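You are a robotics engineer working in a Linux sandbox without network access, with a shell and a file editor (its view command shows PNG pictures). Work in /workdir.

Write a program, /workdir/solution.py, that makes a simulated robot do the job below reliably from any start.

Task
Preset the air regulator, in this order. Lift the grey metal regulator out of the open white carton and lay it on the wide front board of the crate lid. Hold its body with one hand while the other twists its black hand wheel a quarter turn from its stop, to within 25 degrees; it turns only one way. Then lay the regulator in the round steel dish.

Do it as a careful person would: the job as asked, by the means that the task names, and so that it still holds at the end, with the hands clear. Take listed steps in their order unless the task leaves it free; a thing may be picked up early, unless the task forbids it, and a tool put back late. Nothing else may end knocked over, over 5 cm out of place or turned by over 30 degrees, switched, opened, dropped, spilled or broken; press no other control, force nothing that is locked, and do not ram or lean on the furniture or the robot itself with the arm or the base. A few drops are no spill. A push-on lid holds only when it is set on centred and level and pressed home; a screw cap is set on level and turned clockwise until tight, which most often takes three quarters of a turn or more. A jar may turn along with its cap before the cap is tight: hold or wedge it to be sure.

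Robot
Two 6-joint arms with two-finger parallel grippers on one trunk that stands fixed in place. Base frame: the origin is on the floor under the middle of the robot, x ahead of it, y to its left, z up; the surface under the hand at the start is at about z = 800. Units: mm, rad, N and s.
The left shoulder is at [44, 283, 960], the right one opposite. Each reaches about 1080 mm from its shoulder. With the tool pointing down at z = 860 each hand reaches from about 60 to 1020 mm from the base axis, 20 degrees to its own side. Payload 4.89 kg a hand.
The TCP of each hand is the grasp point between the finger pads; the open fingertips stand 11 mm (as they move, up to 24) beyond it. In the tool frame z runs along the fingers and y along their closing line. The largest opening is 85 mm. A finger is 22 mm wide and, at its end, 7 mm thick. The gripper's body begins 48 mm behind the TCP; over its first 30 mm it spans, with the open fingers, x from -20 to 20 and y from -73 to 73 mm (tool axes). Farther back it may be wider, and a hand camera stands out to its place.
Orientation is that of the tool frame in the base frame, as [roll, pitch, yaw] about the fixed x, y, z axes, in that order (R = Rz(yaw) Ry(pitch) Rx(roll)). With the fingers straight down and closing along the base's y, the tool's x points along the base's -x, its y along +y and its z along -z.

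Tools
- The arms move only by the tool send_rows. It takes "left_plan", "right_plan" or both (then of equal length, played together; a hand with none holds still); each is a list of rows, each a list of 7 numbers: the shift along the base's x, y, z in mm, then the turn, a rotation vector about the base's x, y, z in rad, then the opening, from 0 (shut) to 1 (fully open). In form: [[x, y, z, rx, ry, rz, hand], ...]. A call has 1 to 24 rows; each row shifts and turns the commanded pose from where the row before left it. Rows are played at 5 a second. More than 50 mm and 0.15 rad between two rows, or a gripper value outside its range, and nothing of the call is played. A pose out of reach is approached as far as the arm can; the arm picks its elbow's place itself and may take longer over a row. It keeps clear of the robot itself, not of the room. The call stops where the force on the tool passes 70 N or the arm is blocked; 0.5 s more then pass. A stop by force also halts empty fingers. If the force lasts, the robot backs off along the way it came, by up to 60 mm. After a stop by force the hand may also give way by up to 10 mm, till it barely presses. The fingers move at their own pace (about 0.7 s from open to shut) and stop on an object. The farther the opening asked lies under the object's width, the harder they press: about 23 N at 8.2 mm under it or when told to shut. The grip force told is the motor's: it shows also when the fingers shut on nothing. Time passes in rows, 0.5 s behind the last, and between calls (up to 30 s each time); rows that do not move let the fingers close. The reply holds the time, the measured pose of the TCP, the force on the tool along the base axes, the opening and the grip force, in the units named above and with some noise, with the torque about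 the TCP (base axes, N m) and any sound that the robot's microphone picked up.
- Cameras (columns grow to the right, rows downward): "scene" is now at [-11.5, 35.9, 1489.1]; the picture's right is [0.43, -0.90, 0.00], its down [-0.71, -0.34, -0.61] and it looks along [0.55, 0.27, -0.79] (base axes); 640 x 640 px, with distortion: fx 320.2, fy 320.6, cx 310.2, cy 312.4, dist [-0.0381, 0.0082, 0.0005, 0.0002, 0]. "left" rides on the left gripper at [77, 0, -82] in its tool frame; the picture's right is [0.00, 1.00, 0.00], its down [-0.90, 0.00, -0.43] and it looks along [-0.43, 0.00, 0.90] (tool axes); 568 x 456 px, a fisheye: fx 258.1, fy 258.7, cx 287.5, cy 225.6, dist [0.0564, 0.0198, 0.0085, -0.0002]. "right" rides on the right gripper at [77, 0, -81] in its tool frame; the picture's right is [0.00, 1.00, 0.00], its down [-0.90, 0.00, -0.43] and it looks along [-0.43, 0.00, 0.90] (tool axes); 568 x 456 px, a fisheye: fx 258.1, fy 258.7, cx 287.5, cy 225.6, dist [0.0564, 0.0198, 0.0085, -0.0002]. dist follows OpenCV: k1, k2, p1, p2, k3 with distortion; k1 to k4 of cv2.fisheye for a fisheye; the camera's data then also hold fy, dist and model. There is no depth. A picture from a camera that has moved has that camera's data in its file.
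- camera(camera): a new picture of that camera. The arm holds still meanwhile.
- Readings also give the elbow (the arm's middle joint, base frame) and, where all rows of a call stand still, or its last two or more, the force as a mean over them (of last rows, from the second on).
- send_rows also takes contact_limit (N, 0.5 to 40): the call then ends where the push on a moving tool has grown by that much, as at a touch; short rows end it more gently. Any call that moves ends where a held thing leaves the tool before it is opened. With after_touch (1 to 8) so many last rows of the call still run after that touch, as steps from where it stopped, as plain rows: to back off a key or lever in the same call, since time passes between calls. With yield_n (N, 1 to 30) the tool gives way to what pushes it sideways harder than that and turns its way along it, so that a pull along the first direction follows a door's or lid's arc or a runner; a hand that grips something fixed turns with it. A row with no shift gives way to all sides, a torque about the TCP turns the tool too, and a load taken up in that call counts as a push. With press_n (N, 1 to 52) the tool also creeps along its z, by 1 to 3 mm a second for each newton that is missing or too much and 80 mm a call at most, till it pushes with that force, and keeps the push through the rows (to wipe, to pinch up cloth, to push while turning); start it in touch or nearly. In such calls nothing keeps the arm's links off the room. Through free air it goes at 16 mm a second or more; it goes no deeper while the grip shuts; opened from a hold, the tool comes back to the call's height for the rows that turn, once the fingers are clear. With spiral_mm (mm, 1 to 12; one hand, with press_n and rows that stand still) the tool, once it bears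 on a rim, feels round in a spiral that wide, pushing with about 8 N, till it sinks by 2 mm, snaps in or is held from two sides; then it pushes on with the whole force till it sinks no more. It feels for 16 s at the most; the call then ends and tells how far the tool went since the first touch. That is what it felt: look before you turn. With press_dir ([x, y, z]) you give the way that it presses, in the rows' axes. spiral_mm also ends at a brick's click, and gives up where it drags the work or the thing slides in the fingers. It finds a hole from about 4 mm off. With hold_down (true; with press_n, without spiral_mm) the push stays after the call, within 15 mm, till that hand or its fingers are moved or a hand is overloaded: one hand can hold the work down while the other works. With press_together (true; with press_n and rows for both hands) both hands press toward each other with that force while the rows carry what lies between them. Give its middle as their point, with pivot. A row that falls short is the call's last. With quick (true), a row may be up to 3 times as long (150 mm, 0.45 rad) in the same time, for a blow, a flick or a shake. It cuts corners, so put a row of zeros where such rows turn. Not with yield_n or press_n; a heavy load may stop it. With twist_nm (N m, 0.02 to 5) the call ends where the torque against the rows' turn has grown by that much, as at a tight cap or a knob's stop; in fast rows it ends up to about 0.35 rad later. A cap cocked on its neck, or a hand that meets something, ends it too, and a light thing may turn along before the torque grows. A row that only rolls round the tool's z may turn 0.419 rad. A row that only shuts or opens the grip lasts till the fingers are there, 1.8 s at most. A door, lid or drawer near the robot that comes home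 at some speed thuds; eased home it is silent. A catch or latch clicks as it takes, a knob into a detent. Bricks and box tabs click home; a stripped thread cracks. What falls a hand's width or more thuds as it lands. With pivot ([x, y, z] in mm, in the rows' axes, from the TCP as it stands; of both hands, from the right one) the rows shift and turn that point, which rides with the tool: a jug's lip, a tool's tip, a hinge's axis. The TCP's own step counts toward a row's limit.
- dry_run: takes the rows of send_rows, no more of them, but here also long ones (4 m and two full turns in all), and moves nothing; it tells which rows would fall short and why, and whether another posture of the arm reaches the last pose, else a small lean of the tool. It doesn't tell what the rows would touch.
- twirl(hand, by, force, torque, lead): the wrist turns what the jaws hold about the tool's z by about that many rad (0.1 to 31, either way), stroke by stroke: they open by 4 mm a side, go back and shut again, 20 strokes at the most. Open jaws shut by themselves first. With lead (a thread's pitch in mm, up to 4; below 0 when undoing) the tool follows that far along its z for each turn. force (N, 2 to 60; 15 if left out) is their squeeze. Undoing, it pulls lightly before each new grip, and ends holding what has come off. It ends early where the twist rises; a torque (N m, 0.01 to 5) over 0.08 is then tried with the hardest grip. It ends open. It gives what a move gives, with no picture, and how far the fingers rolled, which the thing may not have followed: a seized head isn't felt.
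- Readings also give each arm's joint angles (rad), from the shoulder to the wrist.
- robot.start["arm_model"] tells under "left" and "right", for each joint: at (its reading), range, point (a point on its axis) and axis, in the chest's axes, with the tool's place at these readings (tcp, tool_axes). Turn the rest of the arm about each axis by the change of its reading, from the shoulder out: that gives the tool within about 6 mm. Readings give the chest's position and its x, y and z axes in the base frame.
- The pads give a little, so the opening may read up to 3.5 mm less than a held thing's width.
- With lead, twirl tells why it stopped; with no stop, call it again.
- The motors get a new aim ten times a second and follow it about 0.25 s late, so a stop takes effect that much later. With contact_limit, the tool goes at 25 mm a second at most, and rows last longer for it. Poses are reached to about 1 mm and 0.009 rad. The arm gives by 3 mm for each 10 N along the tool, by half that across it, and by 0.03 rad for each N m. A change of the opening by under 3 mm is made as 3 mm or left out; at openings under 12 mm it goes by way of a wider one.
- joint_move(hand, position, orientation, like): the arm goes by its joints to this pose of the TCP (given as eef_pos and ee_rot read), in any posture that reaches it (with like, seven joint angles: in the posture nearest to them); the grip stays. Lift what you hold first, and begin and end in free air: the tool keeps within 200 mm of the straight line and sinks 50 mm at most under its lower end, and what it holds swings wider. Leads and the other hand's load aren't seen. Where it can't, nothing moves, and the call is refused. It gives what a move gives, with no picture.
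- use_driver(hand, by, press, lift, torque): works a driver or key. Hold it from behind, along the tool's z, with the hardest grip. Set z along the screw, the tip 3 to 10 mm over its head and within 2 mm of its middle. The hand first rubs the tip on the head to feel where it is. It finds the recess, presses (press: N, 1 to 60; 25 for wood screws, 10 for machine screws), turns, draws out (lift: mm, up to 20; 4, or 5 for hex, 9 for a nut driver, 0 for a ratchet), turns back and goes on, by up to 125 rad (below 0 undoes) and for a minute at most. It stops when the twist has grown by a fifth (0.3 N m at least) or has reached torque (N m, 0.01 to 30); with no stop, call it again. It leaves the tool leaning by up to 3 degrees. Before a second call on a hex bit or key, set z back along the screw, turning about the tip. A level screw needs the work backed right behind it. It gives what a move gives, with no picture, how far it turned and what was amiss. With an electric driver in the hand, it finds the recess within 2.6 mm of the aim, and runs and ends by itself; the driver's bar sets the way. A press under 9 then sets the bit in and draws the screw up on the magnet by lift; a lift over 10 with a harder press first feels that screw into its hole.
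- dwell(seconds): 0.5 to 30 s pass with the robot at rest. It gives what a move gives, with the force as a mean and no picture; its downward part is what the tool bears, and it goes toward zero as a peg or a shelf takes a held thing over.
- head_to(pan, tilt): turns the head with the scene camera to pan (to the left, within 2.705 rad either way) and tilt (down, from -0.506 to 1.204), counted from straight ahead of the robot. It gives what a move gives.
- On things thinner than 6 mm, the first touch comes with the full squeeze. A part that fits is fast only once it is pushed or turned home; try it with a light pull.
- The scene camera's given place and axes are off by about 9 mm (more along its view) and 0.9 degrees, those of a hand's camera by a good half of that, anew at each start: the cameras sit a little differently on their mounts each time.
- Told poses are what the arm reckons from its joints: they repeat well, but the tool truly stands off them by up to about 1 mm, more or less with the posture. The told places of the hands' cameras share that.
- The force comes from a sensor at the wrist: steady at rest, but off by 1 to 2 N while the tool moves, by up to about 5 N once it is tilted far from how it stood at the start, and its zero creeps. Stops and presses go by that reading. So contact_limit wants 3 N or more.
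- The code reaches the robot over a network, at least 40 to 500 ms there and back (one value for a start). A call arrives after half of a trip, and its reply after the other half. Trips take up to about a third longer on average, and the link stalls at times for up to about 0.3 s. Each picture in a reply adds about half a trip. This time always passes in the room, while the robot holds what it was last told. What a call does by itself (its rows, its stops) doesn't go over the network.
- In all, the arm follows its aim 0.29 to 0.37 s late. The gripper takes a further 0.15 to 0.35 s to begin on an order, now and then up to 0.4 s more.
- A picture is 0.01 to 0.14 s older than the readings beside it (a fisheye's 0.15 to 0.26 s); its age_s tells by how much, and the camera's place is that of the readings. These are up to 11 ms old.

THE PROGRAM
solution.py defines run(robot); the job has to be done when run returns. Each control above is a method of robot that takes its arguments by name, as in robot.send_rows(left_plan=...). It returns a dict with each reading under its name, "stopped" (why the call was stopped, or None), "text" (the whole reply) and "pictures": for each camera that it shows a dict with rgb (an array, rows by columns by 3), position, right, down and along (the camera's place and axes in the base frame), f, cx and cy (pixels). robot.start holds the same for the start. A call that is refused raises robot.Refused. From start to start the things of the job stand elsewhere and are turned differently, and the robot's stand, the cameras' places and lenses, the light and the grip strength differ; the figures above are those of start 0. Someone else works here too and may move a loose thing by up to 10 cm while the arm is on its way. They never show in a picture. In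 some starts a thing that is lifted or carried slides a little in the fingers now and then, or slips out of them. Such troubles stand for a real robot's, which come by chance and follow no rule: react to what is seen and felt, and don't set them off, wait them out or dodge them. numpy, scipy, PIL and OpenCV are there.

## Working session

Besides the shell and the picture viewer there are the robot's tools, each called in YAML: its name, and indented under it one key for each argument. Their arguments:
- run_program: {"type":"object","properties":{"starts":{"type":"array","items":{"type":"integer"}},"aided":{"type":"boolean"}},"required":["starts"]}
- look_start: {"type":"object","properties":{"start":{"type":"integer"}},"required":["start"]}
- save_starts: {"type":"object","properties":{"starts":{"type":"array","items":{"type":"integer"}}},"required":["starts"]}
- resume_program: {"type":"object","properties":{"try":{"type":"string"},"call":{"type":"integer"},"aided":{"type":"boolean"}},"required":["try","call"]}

Start 0 reads:
t: 0.0
left_eef_pos: [581.6, 222.6, 1072.9]
left_ee_rot: [3.141, 0.0, -3.141]
left_force: [0.0, 0.0, 0.0]
left_torque: [0.0, 0.0, 0.0]
left_width: 85.2
left_gripper_force: 0.0
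left_joint angles: [0.119, 0.129, 0.0, 1.611, 1.74, 1.571, 0.119]
left_elbow: [113.9, 405.8, 1380.8]
right_eef_pos: [664.4, -281.3, 1049.7]
right_ee_rot: [3.14, 0.0, -3.142]
right_force: [0.0, 0.0, 0.0]
right_torque: [0.0, 0.0, 0.0]
right_width: 85.2
right_gripper_force: 0.1
right_joint angles: [0.007, 0.288, 0.0, 1.477, 1.766, 1.569, 0.007]
right_elbow: [181.1, -412.1, 1367.0]
chest position: [-0.1, -0.0, 960.1]
chest axes: [[1.0, -0.0002, 0.0], [0.0002, 1.0, 0.0], [0.0, 0.0, 1.0]]
head pan, tilt: [0.45, 0.911]
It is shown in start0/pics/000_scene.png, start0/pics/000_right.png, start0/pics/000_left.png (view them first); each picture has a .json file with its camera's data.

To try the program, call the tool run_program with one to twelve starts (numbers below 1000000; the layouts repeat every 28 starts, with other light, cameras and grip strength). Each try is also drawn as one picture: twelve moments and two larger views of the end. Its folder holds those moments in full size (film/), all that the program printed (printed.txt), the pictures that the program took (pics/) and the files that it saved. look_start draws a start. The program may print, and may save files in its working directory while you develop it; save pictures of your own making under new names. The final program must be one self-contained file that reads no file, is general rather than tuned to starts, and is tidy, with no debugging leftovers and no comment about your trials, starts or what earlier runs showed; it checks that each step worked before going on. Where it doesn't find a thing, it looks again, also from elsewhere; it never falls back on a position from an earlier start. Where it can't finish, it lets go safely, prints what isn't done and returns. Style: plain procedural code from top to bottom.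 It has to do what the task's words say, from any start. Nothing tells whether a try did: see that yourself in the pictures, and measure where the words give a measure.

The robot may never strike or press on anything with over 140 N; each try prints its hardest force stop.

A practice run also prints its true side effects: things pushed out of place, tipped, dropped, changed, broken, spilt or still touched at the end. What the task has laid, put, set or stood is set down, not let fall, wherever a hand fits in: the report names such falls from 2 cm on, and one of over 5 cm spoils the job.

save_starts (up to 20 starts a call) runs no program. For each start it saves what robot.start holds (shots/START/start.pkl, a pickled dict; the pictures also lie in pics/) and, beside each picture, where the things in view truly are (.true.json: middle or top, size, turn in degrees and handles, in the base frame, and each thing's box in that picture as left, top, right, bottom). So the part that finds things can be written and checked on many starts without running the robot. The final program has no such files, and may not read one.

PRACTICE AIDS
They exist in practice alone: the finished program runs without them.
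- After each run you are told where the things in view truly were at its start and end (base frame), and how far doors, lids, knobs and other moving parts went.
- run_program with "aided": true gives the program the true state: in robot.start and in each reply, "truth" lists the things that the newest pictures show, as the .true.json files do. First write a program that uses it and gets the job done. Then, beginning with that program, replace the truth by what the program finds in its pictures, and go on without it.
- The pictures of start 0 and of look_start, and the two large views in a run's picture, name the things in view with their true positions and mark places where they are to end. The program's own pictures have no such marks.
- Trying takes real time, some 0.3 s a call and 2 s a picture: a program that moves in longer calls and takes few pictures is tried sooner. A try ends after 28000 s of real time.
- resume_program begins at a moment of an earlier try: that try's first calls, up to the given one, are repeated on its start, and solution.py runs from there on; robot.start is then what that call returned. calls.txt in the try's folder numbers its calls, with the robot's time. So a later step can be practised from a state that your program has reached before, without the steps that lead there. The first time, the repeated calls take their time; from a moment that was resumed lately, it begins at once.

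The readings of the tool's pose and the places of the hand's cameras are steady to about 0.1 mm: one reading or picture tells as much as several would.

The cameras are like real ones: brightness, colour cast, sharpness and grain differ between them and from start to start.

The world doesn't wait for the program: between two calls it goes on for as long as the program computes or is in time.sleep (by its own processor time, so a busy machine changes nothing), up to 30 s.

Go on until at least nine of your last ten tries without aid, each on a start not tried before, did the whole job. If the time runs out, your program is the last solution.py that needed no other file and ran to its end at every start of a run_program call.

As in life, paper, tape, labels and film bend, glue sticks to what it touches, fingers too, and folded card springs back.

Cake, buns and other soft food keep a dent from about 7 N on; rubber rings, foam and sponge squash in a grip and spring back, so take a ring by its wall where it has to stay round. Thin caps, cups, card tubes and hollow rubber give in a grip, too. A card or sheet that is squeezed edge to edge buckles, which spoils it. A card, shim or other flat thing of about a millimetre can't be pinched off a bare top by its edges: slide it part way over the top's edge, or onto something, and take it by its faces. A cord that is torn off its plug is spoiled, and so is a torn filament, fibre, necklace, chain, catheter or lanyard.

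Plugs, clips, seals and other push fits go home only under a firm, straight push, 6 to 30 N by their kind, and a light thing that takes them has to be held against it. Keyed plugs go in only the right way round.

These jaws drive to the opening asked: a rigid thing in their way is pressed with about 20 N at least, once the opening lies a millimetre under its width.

```bash
cd /workdir; ls -laR . | head -50; cat start0/pics/*.json
```

```text
.:
total 16
drwxr-xr-x  4 agent agent 4096 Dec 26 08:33 .
drwxr-xr-x 22 root  root  4096 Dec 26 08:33 ..
drwxr-xr-x  2 agent agent 4096 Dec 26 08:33 pics
drwxr-xr-x  3 agent agent 4096 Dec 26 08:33 start0

./pics:
total 8
drwxr-xr-x 2 agent agent 4096 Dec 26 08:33 .
drwxr-xr-x 4 agent agent 4096 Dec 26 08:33 ..

./start0:
total 12
drwxr-xr-x 3 agent agent 4096 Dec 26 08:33 .
drwxr-xr-x 4 agent agent 4096 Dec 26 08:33 ..
drwxr-xr-x 2 agent agent 4096 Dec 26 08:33 pics

./start0/pics:
total 1312
drwxr-xr-x 2 agent agent   4096 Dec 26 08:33 .
drwxr-xr-x 3 agent agent   4096 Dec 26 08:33 ..
-rw-r--r-- 1 agent agent    268 Jan  1  1970 000_left.json
-rw-r--r-- 1 agent agent 363413 Jan  1  1970 000_left.png
-rw-r--r-- 1 agent agent    271 Jan  1  1970 000_right.json
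-rw-r--r-- 1 agent agent 360603 Jan  1  1970 000_right.png
-rw-r--r-- 1 agent agent    271 Jan  1  1970 000_scene.json
-rw-r--r-- 1 agent agent 591238 Jan  1  1970 000_scene.png
{"position": [504.6, 222.1, 1153.7], "right": [0.0003, 1.0, -0.0007], "down": [0.9025, -0.0, 0.4307], "along": [0.4307, -0.0008, -0.9025], "f": 258.1, "cx": 287.5, "cy": 225.6, "fy": 258.7, "dist": [0.0564, 0.0198, 0.0085, -0.0002], "model": "fisheye", "age_s": 0.215}{"position": [587.5, -281.5, 1132.0], "right": [-0.0004, 1.0, -0.0004], "down": [0.9021, 0.0005, 0.4315], "along": [0.4315, -0.0002, -0.9021], "f": 258.1, "cx": 287.5, "cy": 225.6, "fy": 258.7, "dist": [0.0564, 0.0198, 0.0085, -0.0002], "model": "fisheye", "age_s": 0.23}{"position": [-11.5, 35.9, 1489.1], "right": [0.4343, -0.9008, 0.0], "down": [-0.7116, -0.3431, -0.6131], "along": [0.5522, 0.2663, -0.79], "f": 320.2, "cx": 310.2, "cy": 312.4, "fy": 320.6, "dist": [-0.0381, 0.0082, 0.0005, 0.0002, 0], "model": "radial", "age_s": 0.023}
```

View /workdir/start0/pics/000_scene.png

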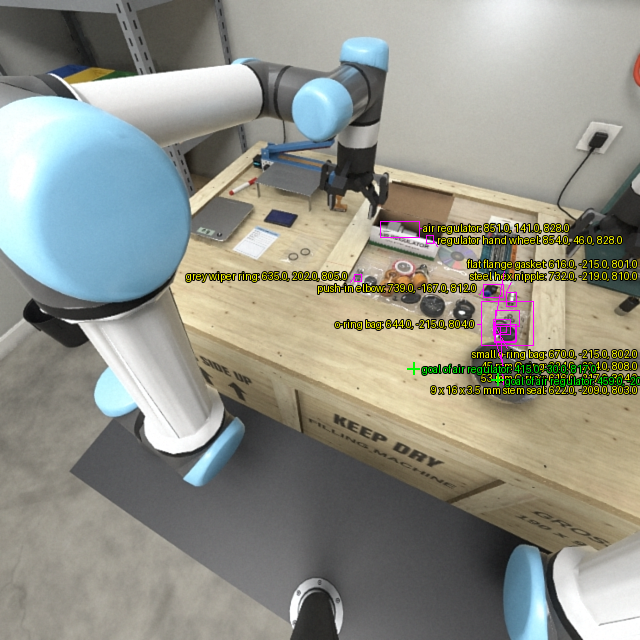

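View /workdir/start0/pics/000_right.png

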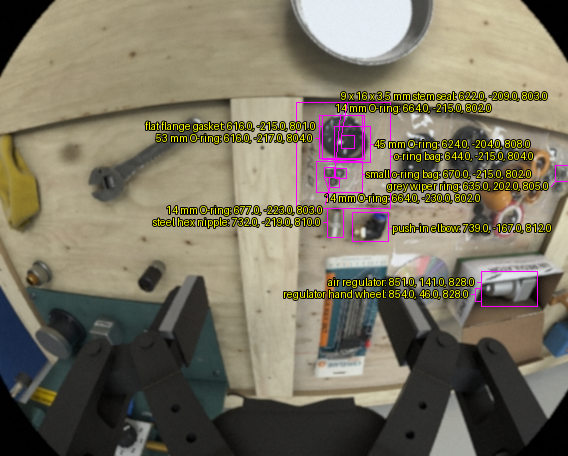

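View /workdir/start0/pics/000_left.png

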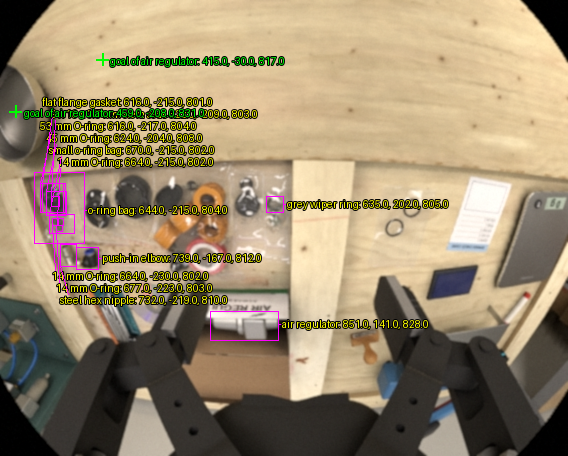

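save_starts:
  starts: [0,1,2,3,4,5,6,7,8,9,10,11,12,13,14,15,16,17,18,19]

```text
shots/0: start.pkl, pics/000_scene.true.json, pics/000_right.true.json, pics/000_left.true.json
shots/1: start.pkl, pics/000_scene.true.json, pics/000_right.true.json, pics/000_left.true.json
shots/2: start.pkl, pics/000_scene.true.json, pics/000_right.true.json, pics/000_left.true.json
shots/3: start.pkl, pics/000_scene.true.json, pics/000_right.true.json, pics/000_left.true.json
shots/4: start.pkl, pics/000_scene.true.json, pics/000_right.true.json, pics/000_left.true.json
shots/5: start.pkl, pics/000_scene.true.json, pics/000_right.true.json, pics/000_left.true.json
shots/6: start.pkl, pics/000_scene.true.json, pics/000_right.true.json, pics/000_left.true.json
shots/7: start.pkl, pics/000_scene.true.json, pics/000_right.true.json, pics/000_left.true.json
shots/8: start.pkl, pics/000_scene.true.json, pics/000_right.true.json, pics/000_left.true.json
shots/9: start.pkl, pics/000_scene.true.json, pics/000_right.true.json, pics/000_left.true.json
shots/10: start.pkl, pics/000_scene.true.json, pics/000_right.true.json, pics/000_left.true.json
shots/11: start.pkl, pics/000_scene.true.json, pics/000_right.true.json, pics/000_left.true.json
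shots/12: start.pkl, pics/000_scene.true.json, pics/000_right.true.json, pics/000_left.true.json
shots/13: start.pkl, pics/000_scene.true.json, pics/000_right.true.json, pics/000_left.true.json
shots/14: start.pkl, pics/000_scene.true.json, pics/000_right.true.json, pics/000_left.true.json
shots/15: start.pkl, pics/000_scene.true.json, pics/000_right.true.json, pics/000_left.true.json
shots/16: start.pkl, pics/000_scene.true.json, pics/000_right.true.json, pics/000_left.true.json
shots/17: start.pkl, pics/000_scene.true.json, pics/000_right.true.json, pics/000_left.true.json
shots/18: start.pkl, pics/000_scene.true.json, pics/000_right.true.json, pics/000_left.true.json
shots/19: start.pkl, pics/000_scene.true.json, pics/000_right.true.json, pics/000_left.true.json
```

```bash
cd /workdir; ls; ls shots/0 shots/0/*; nproc; free -g; python3 -c "import cv2, scipy, numpy; print(cv2.__version__, scipy.__version__, numpy.__version__)"; pip list 2>/dev/null | head -50
```

```text
pics
shots
start0
shots/0/start.pkl

shots/0:
pics
start.pkl

shots/0/pics:
000_left.json
000_left.png
000_left.true.json
000_right.json
000_right.png
000_right.true.json
000_scene.json
000_scene.png
000_scene.true.json
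2
               total        used        free      shared  buff/cache   available
Mem:               3           0           3           0           0           3
Swap:              0           0           0
4.12.0 1.16.1 2.3.5
```

```bash
cd /workdir; cat shots/0/pics/000_scene.true.json; echo; python3 -c "
import pickle
d=pickle.load(open('shots/0/start.pkl','rb'))
for k,v in d.items():
    if k=='pictures':
        for c,p in v.items(): print(c,{a:(b if a!='rgb' else b.shape) for a,b in p.items()})
    else: print(k,':',v)
"
```

```text
{"time_s": 0.0, "things": [{"name": "air regulator", "centre": [851.0, 141.0, 828.0], "size": [125.0, 58.0, 52.0], "yaw": -88.0, "tilt": 0, "foot_top_z": [802.0, 854.0], "box": [380, 221, 419, 237]}, {"name": "front lid board", "top": [415.0, -30.0, 817.0], "size": [1800.0, 250.0], "yaw": -90.0}, {"name": "regulator hand wheel", "centre": [854.0, 46.0, 828.0], "handles": [[854.0, 45.0, 828.0]], "moves": "turns", "axis": [-0.03, 1.0, 0.0], "pivot": [854.0, 49.0, 828.0], "now": -0.0, "shut_open": [0.0, 2160.0], "box": [426, 235, 433, 243]}, {"name": "parts dish", "top": [459.0, -208.0, 831.0], "size": [94.0, 94.0], "yaw": -25.0}, {"name": "14 mm O-ring", "centre": [664.0, -230.0, 802.0], "size": [14.0, 14.0, 4.0], "yaw": -90.0, "tilt": 1, "foot_top_z": [800.0, 804.0]}, {"name": "o-ring bag", "centre": [644.0, -215.0, 804.0], "corners": [[714.0, -176.0, 801.0], [578.0, -162.0, 801.0], [576.0, -246.0, 801.0], [700.0, -272.0, 818.0]], "top_z": 825.0, "box": [481, 301, 533, 345]}, {"name": "14 mm O-ring", "centre": [677.0, -223.0, 803.0], "size": [14.0, 14.0, 4.0], "yaw": -90.0, "tilt": 3, "foot_top_z": [800.0, 805.0]}, {"name": "14 mm O-ring", "centre": [664.0, -215.0, 802.0], "size": [14.0, 14.0, 4.0], "yaw": -90.0, "tilt": 0, "foot_top_z":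 [800.0, 804.0]}, {"name": "small o-ring bag", "centre": [670.0, -215.0, 802.0], "corners": [[688.0, -245.0, 803.0], [689.0, -188.0, 801.0], [652.0, -188.0, 801.0], [651.0, -244.0, 801.0]], "top_z": 808.0, "box": [495, 310, 519, 326]}, {"name": "steel hex nipple", "centre": [732.0, -219.0, 810.0], "size": [24.0, 21.0, 37.0], "yaw": 88.0, "tilt": 90, "foot_top_z": [800.0, 821.0], "box": [506, 292, 516, 306]}, {"name": "45 mm O-ring", "centre": [624.0, -204.0, 808.0], "size": [45.0, 44.0, 5.0], "yaw": -90.0, "tilt": 0, "foot_top_z": [806.0, 811.0], "box": [493, 319, 510, 334]}, {"name": "53 mm O-ring", "centre": [616.0, -217.0, 804.0], "size": [53.0, 52.0, 4.0], "yaw": -90.0, "tilt": 0, "foot_top_z": [801.0, 806.0], "box": [495, 324, 516, 341]}, {"name": "9 x 16 x 3.5 mm stem seal", "centre": [622.0, -209.0, 803.0], "size": [16.0, 15.0, 4.0], "yaw": -90.0, "tilt": 0, "foot_top_z": [801.0, 805.0], "box": [500, 326, 506, 332]}, {"name": "flat flange gasket", "centre": [616.0, -215.0, 801.0], "size": [55.0, 52.0, 1.0], "yaw": -90.0, "tilt": 0, "foot_top_z": [800.0, 801.0], "box": [494, 324, 515, 342]}, {"name": "grey wiper ring", "centre": [635.0, 202.0, 805.0], "size": [24.0, 23.0, 8.0], "yaw": -90.0, "tilt": 0, "foot_top_z": [801.0, 809.0], "box": [354, 274, 361, 281]}, {"name": "push-in elbow", "centre": [739.0, -167.0, 812.0], "size": [41.0, 24.0, 47.0], "yaw": 177.0, "tilt": 92, "foot_top_z": [799.0, 825.0], "box": [483, 284, 503, 297]}]}
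stopped : None
text : t: 0.0
left_eef_pos: [581.6, 222.6, 1072.9]
left_ee_rot: [3.141, 0.0, -3.141]
left_force: [0.0, 0.0, 0.0]
left_torque: [0.0, 0.0, 0.0]
left_width: 85.2
left_gripper_force: 0.0
left_joint angles: [0.119, 0.129, 0.0, 1.611, 1.74, 1.571, 0.119]
left_elbow: [113.9, 405.8, 1380.8]
right_eef_pos: [664.4, -281.3, 1049.7]
right_ee_rot: [3.14, 0.0, -3.142]
right_force: [0.0, 0.0, 0.0]
right_torque: [0.0, 0.0, 0.0]
right_width: 85.2
right_gripper_force: 0.1
right_joint angles: [0.007, 0.288, 0.0, 1.477, 1.766, 1.569, 0.007]
right_elbow: [181.1, -412.1, 1367.0]
chest position: [-0.1, -0.0, 960.1]
chest axes: [[1.0, -0.0002, 0.0], [0.0002, 1.0, 0.0], [0.0, 0.0, 1.0]]
head pan, tilt: [0.45, 0.911]
t : 0.0
left_eef_pos : [581.6, 222.6, 1072.9]
left_ee_rot : [3.141, 0.0, -3.141]
left_force : [0.0, 0.0, 0.0]
left_torque : [0.0, 0.0, 0.0]
left_width : 85.2
left_gripper_force : 0.0
left_joint angles : [0.119, 0.129, 0.0, 1.611, 1.74, 1.571, 0.119]
left_elbow : [113.9, 405.8, 1380.8]
right_eef_pos : [664.4, -281.3, 1049.7]
right_ee_rot : [3.14, 0.0, -3.142]
right_force : [0.0, 0.0, 0.0]
right_torque : [0.0, 0.0, 0.0]
right_width : 85.2
right_gripper_force : 0.1
right_joint angles : [0.007, 0.288, 0.0, 1.477, 1.766, 1.569, 0.007]
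right_elbow : [181.1, -412.1, 1367.0]
chest position : [-0.1, -0.0, 960.1]
chest axes : [[1.0, -0.0002, 0.0], [0.0002, 1.0, 0.0], [0.0, 0.0, 1.0]]
head pan, tilt : [0.45, 0.911]
scene {'position': array([ -11.5,   35.9, 1489.1]), 'right': array([ 0.4343, -0.9008,  0.    ]), 'down': array([-0.7116, -0.3431, -0.6131]), 'along': array([ 0.5522,  0.2663, -0.79  ]), 'f': 320.2, 'cx': 310.2, 'cy': 312.4, 'fy': 320.6, 'dist': array([-0.0381,  0.0082,  0.0005,  0.0002,  0.    ]), 'model': 'radial', 'age_s': 0.023, 'rgb': (640, 640, 3)}
right {'position': array([ 587.5, -281.5, 1132. ]), 'right': array([-4.e-04,  1.e+00, -4.e-04]), 'down': array([9.021e-01, 5.000e-04, 4.315e-01]), 'along': array([ 4.315e-01, -2.000e-04, -9.021e-01]), 'f': 258.1, 'cx': 287.5, 'cy': 225.6, 'fy': 258.7, 'dist': array([ 0.0564,  0.0198,  0.0085, -0.0002]), 'model': 'fisheye', 'age_s': 0.23, 'rgb': (456, 568, 3)}
left {'position': array([ 504.6,  222.1, 1153.7]), 'right': array([ 3.e-04,  1.e+00, -7.e-04]), 'down': array([ 0.9025, -0.    ,  0.4307]), 'along': array([ 4.307e-01, -8.000e-04, -9.025e-01]), 'f': 258.1, 'cx': 287.5, 'cy': 225.6, 'fy': 258.7, 'dist': array([ 0.0564,  0.0198,  0.0085, -0.0002]), 'model': 'fisheye', 'age_s': 0.215, 'rgb': (456, 568, 3)}
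arm_model : {'left': {'at': [0.11903, 0.12985, 0.0, 1.61094, 1.74027, 1.57097, 0.11868], 'range': [[-2.96706, 2.96706], [-1.65806, 1.95477], [0.0, 0.0], [0.03491, 2.86234], [-1.15192, 4.76475], [-2.96706, 2.96706], [-3.05433, 3.05433]], 'point': [[60.0, 420.0, 0.0], [43.6, 283.0, 0.0], [43.6, 283.0, 0.0], [113.8, 406.5, 421.4], [497.4, 360.6, 355.1], [482.4, 234.5, 355.1], [581.6, 222.7, 255.1]], 'axis': [[0.0, 0.0, -1.0], [0.1187, 0.9929, 0.0], [0.0, 0.0, 0.0], [0.1187, 0.9929, 0.0], [-0.1187, -0.9929, 0.0], [0.9929, -0.1187, -0.0004], [0.0004, -0.0002, 1.0]], 'slides': [False, False, False, False, False, False, False], 'tcp': [581.6, 222.7, 113.0], 'tool_axes': [[-1.0, 0.0003, 0.0004], [0.0003, 1.0, 0.0002], [-0.0004, 0.0002, -1.0]]}, 'right': {'at': [0.0075, 0.28798, 0.0, 1.4769, 1.76558, 1.56992, 0.00733], 'range': [[-2.96706, 2.96706], [-1.65806, 1.95477], [0.0, 0.0], [0.03491, 2.86234], [-1.15192, 4.76475], [-2.96706, 2.96706], [-3.05433, 3.05433]], 'point': [[60.0, -420.0, 0.0], [59.0, -282.0, 0.0], [59.0, -282.0, 0.0], [180.7, -412.1, 407.5], [565.3, -409.2, 331.9], [564.3, -282.2, 331.9], [664.4, -281.4, 232.0]], 'axis': [[0.0, 0.0, 1.0], [-0.0075, 1.0, 0.0], [0.0, 0.0, 0.0], [-0.0075, 1.0, 0.0], [0.0075, -1.0, 0.0], [-1.0, -0.0075, -0.0007], [0.0007, 0.0009, -1.0]], 'slides': [False, False, False, False, False, False, False], 'tcp': [664.5, -281.2, 89.9], 'tool_axes': [[-1.0, -0.0002, -0.0007], [-0.0002, 1.0, 0.0009], [0.0007, 0.0009, -1.0]]}}
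```

```bash
cd /workdir; cat > summ.py <<'E'
import json,pickle,glob,os
for s in sorted(int(x) for x in os.listdir('shots')):
    d=pickle.load(open(f'shots/{s}/start.pkl','rb'))
    T={}
    for c in ['scene','left','right']:
        for t in json.load(open(f'shots/{s}/pics/000_{c}.true.json'))['things']:
            T[t['name']]=t
    r=T.get('air regulator',{});w=T.get('regulator hand wheel',{});b=T.get('front lid board',{});p=T.get('parts dish',{})
    print(s,'reg',r.get('centre'),r.get('size'),r.get('yaw'),r.get('tilt'),'wh',w.get('centre'),w.get('axis'),w.get('now'),w.get('shut_open'),'board',b.get('top'),b.get('yaw'),'dish',p.get('top'),p.get('size'))
    print('    ',d['left_eef_pos'],d['right_eef_pos'],d['head pan, tilt'],d['scene']['position'] if 'scene' in d else d['pictures']['scene']['position'], d['chest position'])
E
python3 summ.py; python3 -c "
import pickle
d=pickle.load(open('shots/0/start.pkl','rb'));print(d.keys())"
```

```text
0 reg [851.0, 141.0, 828.0] [125.0, 58.0, 52.0] -88.0 0 wh [854.0, 46.0, 828.0] [-0.03, 1.0, 0.0] -0.0 [0.0, 2160.0] board [415.0, -30.0, 817.0] -90.0 dish [459.0, -208.0, 831.0] [94.0, 94.0]
     [581.6, 222.6, 1072.9] [664.4, -281.3, 1049.7] [0.45, 0.911] [ -11.5   35.9 1489.1] [-0.1, -0.0, 960.1]
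1 reg [901.0, 191.0, 828.0] [125.0, 58.0, 52.0] -88.0 0 wh [904.0, 96.0, 828.0] [-0.03, 1.0, 0.0] -0.0 [0.0, 2160.0] board [465.0, 20.0, 817.0] -90.0 dish [486.0, -214.0, 831.0] [94.0, 94.0]
     [497.4, 258.7, 1119.6] [507.5, -238.0, 1144.8] [-0.393, 0.908] [  -9.3  -31.8 1489.4] [0.0, 0.1, 960.2]
2 reg [901.0, 191.0, 828.0] [125.0, 58.0, 52.0] -88.0 0 wh [904.0, 96.0, 828.0] [-0.03, 1.0, 0.0] -0.0 [0.0, 2160.0] board [465.0, 20.0, 817.0] -90.0 dish [518.0, -262.0, 831.0] [94.0, 94.0]
     [590.9, 314.0, 1086.2] [603.1, -197.6, 1131.2] [-0.44, 0.73] [  -1.7  -39.8 1505.1] [0.2, 0.1, 960.0]
3 reg [951.0, 191.0, 828.0] [125.0, 58.0, 52.0] -88.0 0 wh [954.0, 96.0, 828.0] [-0.03, 1.0, 0.0] -0.0 [0.0, 2160.0] board [515.0, 20.0, 817.0] -90.0 dish [509.0, -262.0, 831.0] [94.0, 94.0]
     [511.5, 230.6, 1126.2] [627.1, -316.3, 1078.4] [-0.417, 0.703] [ 5.0000e-01 -3.8300e+01  1.5076e+03] [0.1, 0.0, 960.1]
4 reg [851.0, 241.0, 828.0] [125.0, 58.0, 52.0] -88.0 0 wh [854.0, 146.0, 828.0] [-0.03, 1.0, 0.0] -0.0 [0.0, 2160.0] board [415.0, 70.0, 817.0] -90.0 dish [481.0, -194.0, 831.0] [94.0, 94.0]
     [557.2, 327.8, 1138.6] [617.7, -190.0, 1108.9] [-0.384, 0.787] [  -2.3  -33.9 1499.8] [-0.0, -0.0, 960.0]
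5 reg [851.0, 191.0, 828.0] [125.0, 58.0, 52.0] -88.0 0 wh None None None None board [415.0, 20.0, 817.0] -90.0 dish [377.0, -73.0, 831.0] [94.0, 94.0]
     [560.5, 280.8, 1075.9] [531.5, -177.9, 1060.7] [-0.007, 0.909] [-3.1000e+00 -5.0000e-01  1.4892e+03] [-0.0, 0.0, 960.1]
6 reg [901.0, 241.0, 828.0] [125.0, 58.0, 52.0] -88.0 0 wh [904.0, 146.0, 828.0] [-0.03, 1.0, 0.0] -0.0 [0.0, 2160.0] board [465.0, 70.0, 817.0] -90.0 dish [501.0, -301.0, 831.0] [94.0, 94.0]
     [616.1, 312.6, 1092.5] [657.2, -228.3, 1083.7] [-0.389, 0.855] [  -6.1  -32.8 1493.8] [0.2, -0.0, 960.0]
7 reg [951.0, 191.0, 828.0] [125.0, 58.0, 52.0] -88.0 0 wh [954.0, 96.0, 828.0] [-0.03, 1.0, 0.0] -0.0 [0.0, 2160.0] board [515.0, 20.0, 817.0] -90.0 dish [561.0, -21.0, 831.0] [94.0, 94.0]
     [565.6, 237.5, 1090.2] [633.7, -278.4, 1122.2] [-0.386, 0.984] [ -14.1  -29.3 1483.2] [0.0, 0.1, 959.8]
8 reg [901.0, 141.0, 828.0] [125.0, 58.0, 52.0] -88.0 0 wh [904.0, 46.0, 828.0] [-0.03, 1.0, 0.0] -0.0 [0.0, 2160.0] board [465.0, -30.0, 817.0] -90.0 dish [391.0, -449.0, 831.0] [94.0, 94.0]
     [547.8, 118.9, 1095.3] [555.5, -314.4, 1060.8] [0.232, 0.918] [  -5.9   18.9 1488.5] [-0.0, 0.2, 960.1]
9 reg [901.0, 191.0, 828.0] [125.0, 58.0, 52.0] -88.0 0 wh [904.0, 96.0, 828.0] [-0.03, 1.0, 0.0] -0.0 [0.0, 2160.0] board [465.0, 20.0, 817.0] -90.0 dish [393.0, -285.0, 831.0] [94.0, 94.0]
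     [503.9, 245.2, 1129.4] [527.9, -186.5, 1119.7] [-0.426, 0.803] [  -4.6  -37.  1498.5] [-0.0, 0.1, 960.1]
10 reg [851.0, 241.0, 828.0] [125.0, 58.0, 52.0] -88.0 0 wh [854.0, 146.0, 828.0] [-0.03, 1.0, 0.0] -0.0 [0.0, 2160.0] board [415.0, 70.0, 817.0] -90.0 dish [419.0, -369.0, 831.0] [94.0, 94.0]
     [562.5, 193.5, 1086.1] [537.7, -157.0, 1102.9] [-0.374, 0.97] [ -12.8  -28.7 1484.2] [0.0, 0.2, 959.9]
11 reg [951.0, 141.0, 828.0] [125.0, 58.0, 52.0] -88.0 0 wh [954.0, 46.0, 828.0] [-0.03, 1.0, 0.0] -0.0 [0.0, 2160.0] board [515.0, -30.0, 817.0] -90.0 dish [488.0, -396.0, 831.0] [94.0, 94.0]
     [518.5, 213.9, 1072.8] [545.2, -352.8, 1121.8] [0.239, 0.661] [   7.8   22.9 1511.6] [0.0, 0.0, 959.8]
12 reg [851.0, 141.0, 828.0] [125.0, 58.0, 52.0] -88.0 0 wh [854.0, 46.0, 828.0] [-0.03, 1.0, 0.0] -0.0 [0.0, 2160.0] board [415.0, -30.0, 817.0] -90.0 dish [355.0, -452.0, 831.0] [94.0, 94.0]
     [551.9, 100.8, 1125.3] [608.0, -433.2, 1077.3] [0.188, 1.016] [ -12.    14.1 1480.8] [0.1, 0.0, 960.0]
13 reg [851.0, 141.0, 828.0] [125.0, 58.0, 52.0] -88.0 0 wh [854.0, 46.0, 828.0] [-0.03, 1.0, 0.0] -0.0 [0.0, 2160.0] board [415.0, -30.0, 817.0] -90.0 dish [440.0, -298.0, 831.0] [94.0, 94.0]
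     [400.7, 590.5, 1052.3] [516.7, -217.0, 1107.8] [0.351, 0.965] [ -11.7   27.2 1484.8] [-0.0, 0.0, 960.0]
14 reg [901.0, 241.0, 828.0] [125.0, 58.0, 52.0] -88.0 0 wh [904.0, 146.0, 828.0] [-0.03, 1.0, 0.0] -0.0 [0.0, 2160.0] board [465.0, 70.0, 817.0] -90.0 dish [412.0, -163.0, 831.0] [94.0, 94.0]
     [573.6, 237.4, 1116.8] [569.6, -199.9, 1120.3] [-0.401, 0.796] [  -3.4  -35.  1499. ] [0.0, 0.0, 960.1]
15 reg [851.0, 191.0, 828.0] [125.0, 58.0, 52.0] -88.0 0 wh [854.0, 96.0, 828.0] [-0.03, 1.0, 0.0] -0.0 [0.0, 2160.0] board [415.0, 20.0, 817.0] -90.0 dish [426.0, -136.0, 831.0] [94.0, 94.0]
     [583.1, 253.3, 1152.3] [621.7, -220.6, 1113.6] [-0.009, 0.78] [ 4.7000e+00 -7.0000e-01  1.5004e+03] [-0.1, -0.0, 959.9]
16 reg [901.0, 191.0, 828.0] [125.0, 58.0, 52.0] -88.0 0 wh [904.0, 96.0, 828.0] [-0.03, 1.0, 0.0] -0.0 [0.0, 2160.0] board [465.0, 20.0, 817.0] -90.0 dish [472.0, -97.0, 831.0] [94.0, 94.0]
     [524.1, 199.3, 1152.1] [566.6, -247.5, 1137.1] [-0.433, 0.717] [-8.0000e-01 -3.9300e+01  1.5062e+03] [0.1, 0.3, 960.1]
17 reg [951.0, 191.0, 828.0] [125.0, 58.0, 52.0] -88.0 0 wh None None None None board [515.0, 20.0, 817.0] -90.0 dish [494.0, -392.0, 831.0] [94.0, 94.0]
     [398.7, 601.8, 1089.2] [515.6, -219.7, 1127.4] [-0.407, 0.857] [  -6.9  -34.2 1493.7] [-0.2, 0.1, 959.9]
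18 reg [901.0, 191.0, 828.0] [125.0, 58.0, 52.0] -88.0 0 wh [904.0, 96.0, 828.0] [-0.03, 1.0, 0.0] -0.0 [0.0, 2160.0] board [465.0, 20.0, 817.0] -90.0 dish [436.0, -338.0, 831.0] [94.0, 94.0]
     [517.4, 217.1, 1112.9] [607.1, -324.5, 1122.3] [-0.426, 0.737] [-1.4000e+00 -3.8300e+01  1.5044e+03] [0.1, 0.1, 960.1]
19 reg [901.0, 242.0, 828.0] [125.0, 58.0, 52.0] -88.0 0 wh [904.0, 147.0, 828.0] [-0.03, 1.0, 0.0] -0.0 [0.0, 2160.0] board [465.0, 70.0, 817.0] -90.0 dish [490.0, -197.0, 831.0] [94.0, 94.0]
     [565.4, 263.6, 1092.5] [530.1, -183.2, 1150.7] [-0.387, 0.855] [  -6.1  -32.6 1493.8] [-0.0, 0.0, 959.9]
dict_keys(['stopped', 'text', 't', 'left_eef_pos', 'left_ee_rot', 'left_force', 'left_torque', 'left_width', 'left_gripper_force', 'left_joint angles', 'left_elbow', 'right_eef_pos', 'right_ee_rot', 'right_force', 'right_torque', 'right_width', 'right_gripper_force', 'right_joint angles', 'right_elbow', 'chest position', 'chest axes', 'head pan, tilt', 'pictures', 'arm_model'])
```

```bash
cd /workdir; mkdir -p view; python3 -c "
from PIL import Image
for k in range(0,20,4):
    im=Image.new('RGB',(1280,1280))
    for i in range(4):
        im.paste(Image.open(f'shots/{k+i}/pics/000_scene.png'),((i%2)*640,(i//2)*640))
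    im.save(f'view/sc{k}.png')
"
```

```text
(no output)
```

View /workdir/view/sc0.png

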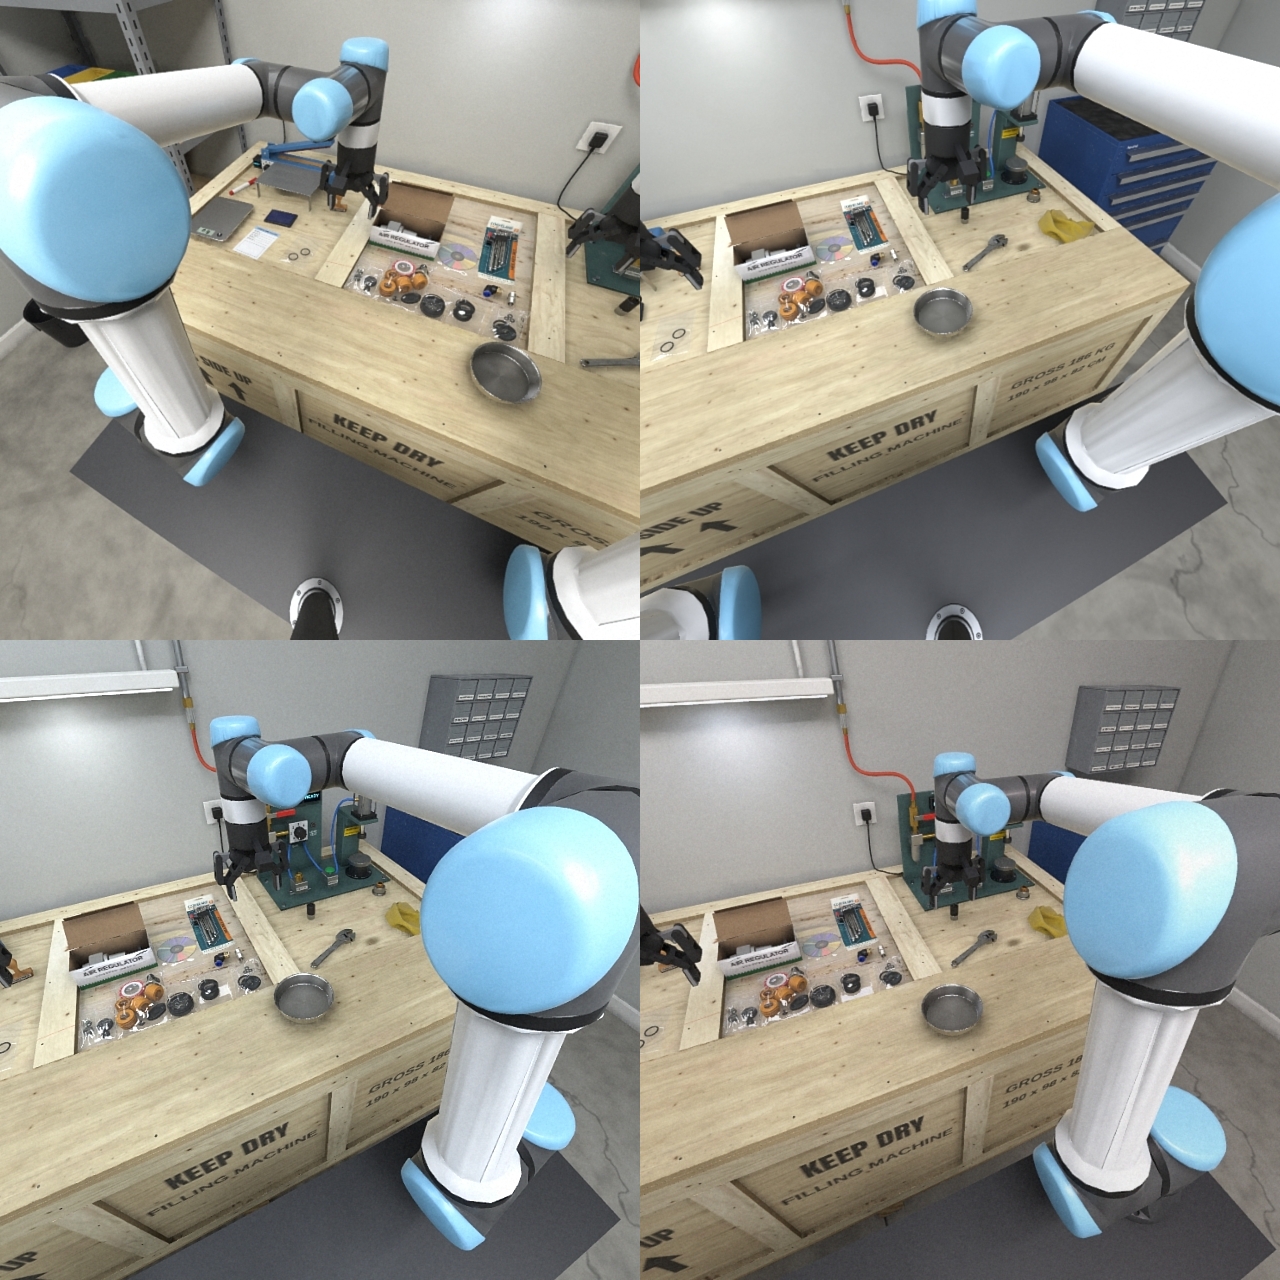

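```bash
cd /workdir; python3 -c "
from PIL import Image
import json
im=Image.new('RGB',(1280,1280))
k=0
for s in [0,4,5,6,10,15]:
  for c in ['left']:
    T=[t for t in json.load(open(f'shots/{s}/pics/000_{c}.true.json'))['things'] if t['name']=='air regulator']
    if not T or 'box' not in T[0]: continue
    b=T[0]['box']; cx=(b[0]+b[2])//2; cy=(b[1]+b[3])//2
    im.paste(Image.open(f'shots/{s}/pics/000_{c}.png').crop((cx-90,cy-60,cx+70,cy+46)).resize((640,424),Image.LANCZOS),((k%2)*640,(k//2)*426)); k+=1
im.save('view/a.png')
"; cat shots/0/pics/000_left.true.json | head -c 1500
```

```text
{"time_s": 0.0, "things": [{"name": "air regulator", "centre": [851.0, 141.0, 828.0], "size": [125.0, 58.0, 52.0], "yaw": -88.0, "tilt": 0, "foot_top_z": [802.0, 854.0], "box": [210, 311, 278, 340]}, {"name": "front lid board", "top": [415.0, -30.0, 817.0], "size": [1800.0, 250.0], "yaw": -90.0}, {"name": "regulator hand wheel", "centre": [854.0, 46.0, 828.0], "handles": [[854.0, 45.0, 828.0]], "moves": "turns", "axis": [-0.03, 1.0, 0.0], "pivot": [854.0, 49.0, 828.0], "now": -0.0, "shut_open": [0.0, 2160.0]}, {"name": "parts dish", "top": [459.0, -208.0, 831.0], "size": [94.0, 94.0], "yaw": -25.0}, {"name": "14 mm O-ring", "centre": [664.0, -230.0, 802.0], "size": [14.0, 14.0, 4.0], "yaw": -90.0, "tilt": 1, "foot_top_z": [800.0, 804.0], "box": [52, 218, 58, 225]}, {"name": "o-ring bag", "centre": [644.0, -215.0, 804.0], "corners": [[714.0, -176.0, 801.0], [578.0, -162.0, 801.0], [576.0, -246.0, 801.0], [700.0, -272.0, 818.0]], "top_z": 825.0, "box": [34, 172, 84, 243]}, {"name": "14 mm O-ring", "centre": [677.0, -223.0, 803.0], "size": [14.0, 14.0, 4.0], "yaw": -90.0, "tilt": 3, "foot_top_z": [800.0, 805.0], "box": [56, 225, 62, 231]}, {"name": "14 mm O-ring", "centre": [664.0, -215.0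, 802.0], "size": [14.0, 14.0, 4.0], "yaw": -90.0, "tilt": 0, "foot_top_z": [800.0, 804.0], "box": [57, 218, 63, 225]}, {"name": "small o-ring bag", "centre": [670.0, -215.0, 802.0], "corners": [[688.0, -245.0, 803.0], [689.0, -188.0, 801.0], [652.0, -188.0, 801.0], [651.0, -244.0, 801.0]], "top
```

View /workdir/view/a.png

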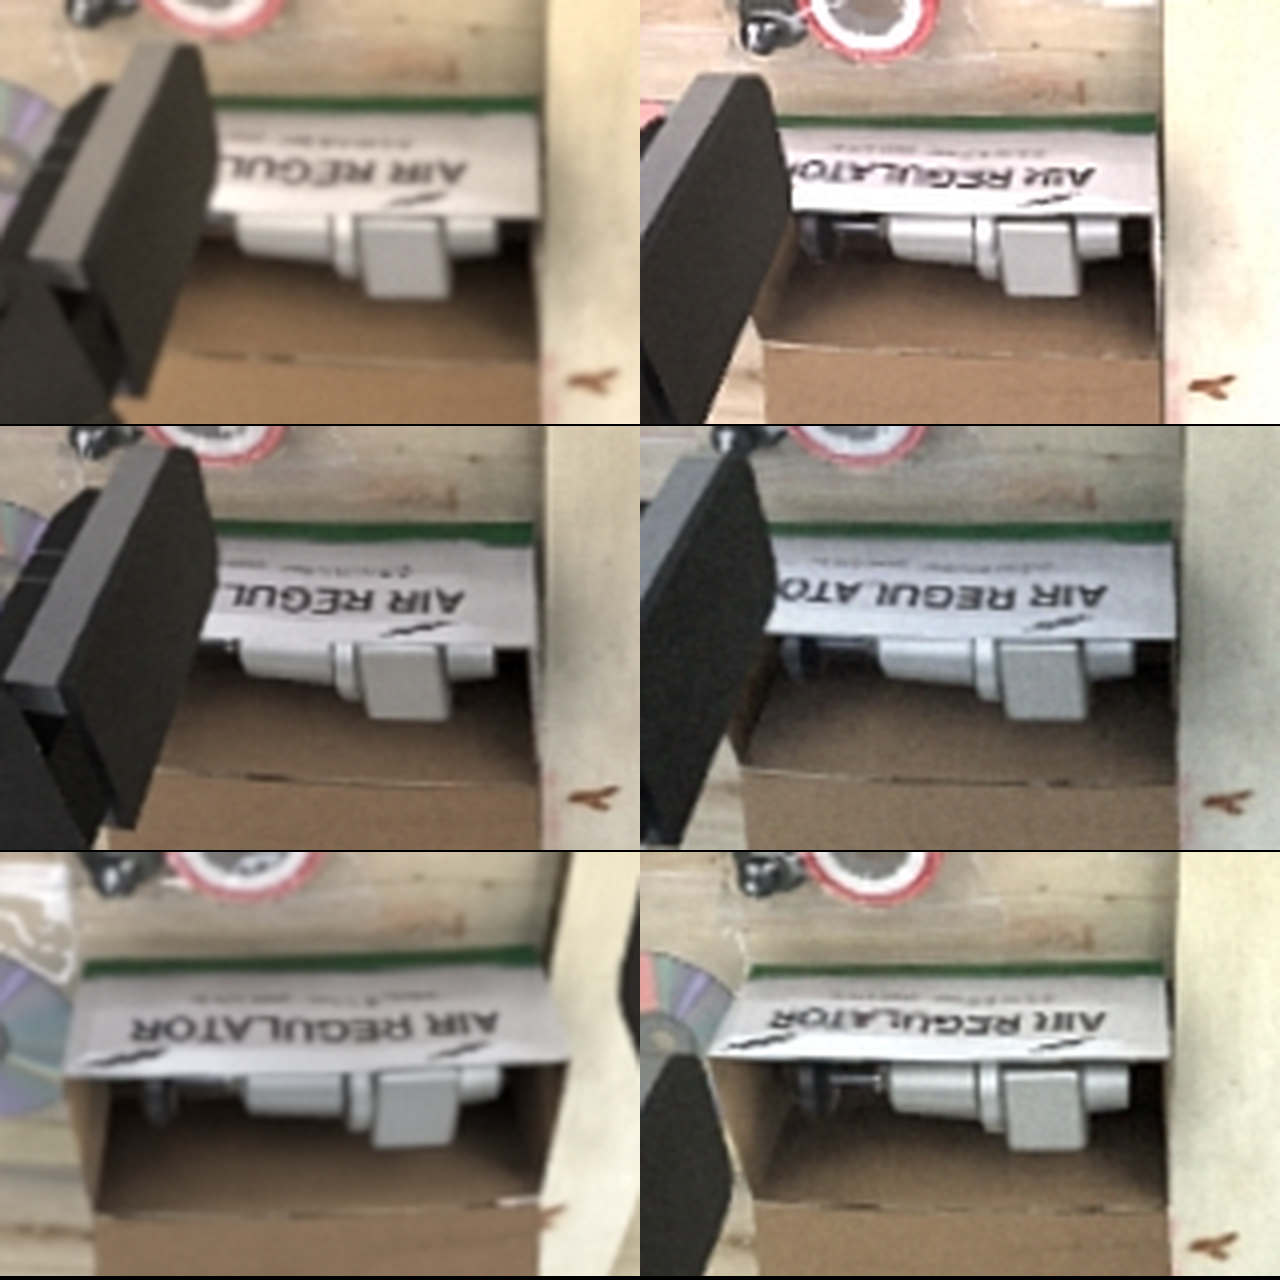

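```bash
cd /workdir; mkdir -p dev; cat > dev/base.py <<'E'
import numpy as np, cv2, pickle, math
from scipy.spatial.transform import Rotation as Rot

S = {}
def note(r):
    S['r'] = r
    return r
def pose(hand):
    r = S['r']
    return np.array(r[hand + '_eef_pos'], float), Rot.from_euler('xyz', r[hand + '_ee_rot']).as_matrix()
def frame(z, x):
    z = np.array(z, float); z /= np.linalg.norm(z)
    x = np.array(x, float); x = x - z * (x @ z); x /= np.linalg.norm(x)
    return np.column_stack([x, np.cross(z, x), z])
def rows_to(hand, p, R, o, step=40, astep=0.13, n=None):
    p0, R0 = pose(hand)
    d = np.array(p, float) - p0
    w = Rot.from_matrix(R @ R0.T).as_rotvec()
    if n is None:
        n = max(1, math.ceil(np.linalg.norm(d) / step), math.ceil(np.linalg.norm(w) / astep))
    return [[*map(float, d / n), *map(float, w / n), float(o)]] * n
def move(robot, hand, p, R=None, o=None, step=40, astep=0.13, **kw):
    if R is None: R = pose(hand)[1]
    if o is None: o = S['o'][hand]
    S['o'][hand] = o
    rows = rows_to(hand, p, R, o, step, astep)
    for i in range(0, len(rows), 24):
        r = note(robot.send_rows(**{hand + '_plan': rows[i:i + 24]}, **kw))
        if r['stopped']:
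            print('stopped', r['stopped']); break
    return r
def grip(robot, hand, o):
    S['o'][hand] = o
    return note(robot.send_rows(**{hand + '_plan': [[0, 0, 0, 0, 0, 0, o]]}))
def snap(robot, cam, name):
    r = robot.camera(camera=cam)
    pickle.dump(r, open(name + '.pkl', 'wb'))
    return r
def init(robot):
    note(robot.start); S['o'] = {'left': 1.0, 'right': 1.0}
def truth(r, name):
    for t in r['truth']:
        if t['name'] == name: return t
def show(tag, hand):
    r = S['r']
    print(tag, hand, 't', r['t'], r[hand + '_eef_pos'], r[hand + '_ee_rot'], 'F', r[hand + '_force'], 'T', r[hand + '_torque'], 'w', r[hand + '_width'], r[hand + '_gripper_force'], r[hand + '_joint angles'], r['stopped'])
E
cat > dev/e1.py <<'E'
def run(robot):
    init(robot)
    print(type(robot.start['truth']), list(robot.start.keys()))
    reg = np.array(truth(robot.start, 'air regulator')['centre'])
    dish = np.array(truth(robot.start, 'parts dish')['top'])
    R = frame([0, 0, -1], [0, 1, 0])
    r = move(robot, 'left', reg + [0, -30, 220], R); show('a', 'left')
    print(r['text']); print(r.keys(), r['pictures'].keys())
    r = snap(robot, 'left', 'a'); print(r.keys(), r['text'])
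    move(robot, 'left', reg + [0, -80, 130]); show('b', 'left'); snap(robot, 'left', 'b')
    move(robot, 'left', reg + [0, -10, 130]); show('c', 'left'); snap(robot, 'left', 'c')
    move(robot, 'left', reg + [-50, -50, 130]); show('d', 'left'); snap(robot, 'left', 'd')
    move(robot, 'right', dish + [60, 0, 150]); show('e', 'right'); snap(robot, 'right', 'e')
    move(robot, 'right', dish + [-60, 0, 70]); show('f', 'right'); snap(robot, 'right', 'f')
    note(robot.head_to(pan=0, tilt=0.9)); snap(robot, 'scene', 'g')
E
cat dev/base.py dev/e1.py > solution.py
```

```text
(no output)
```

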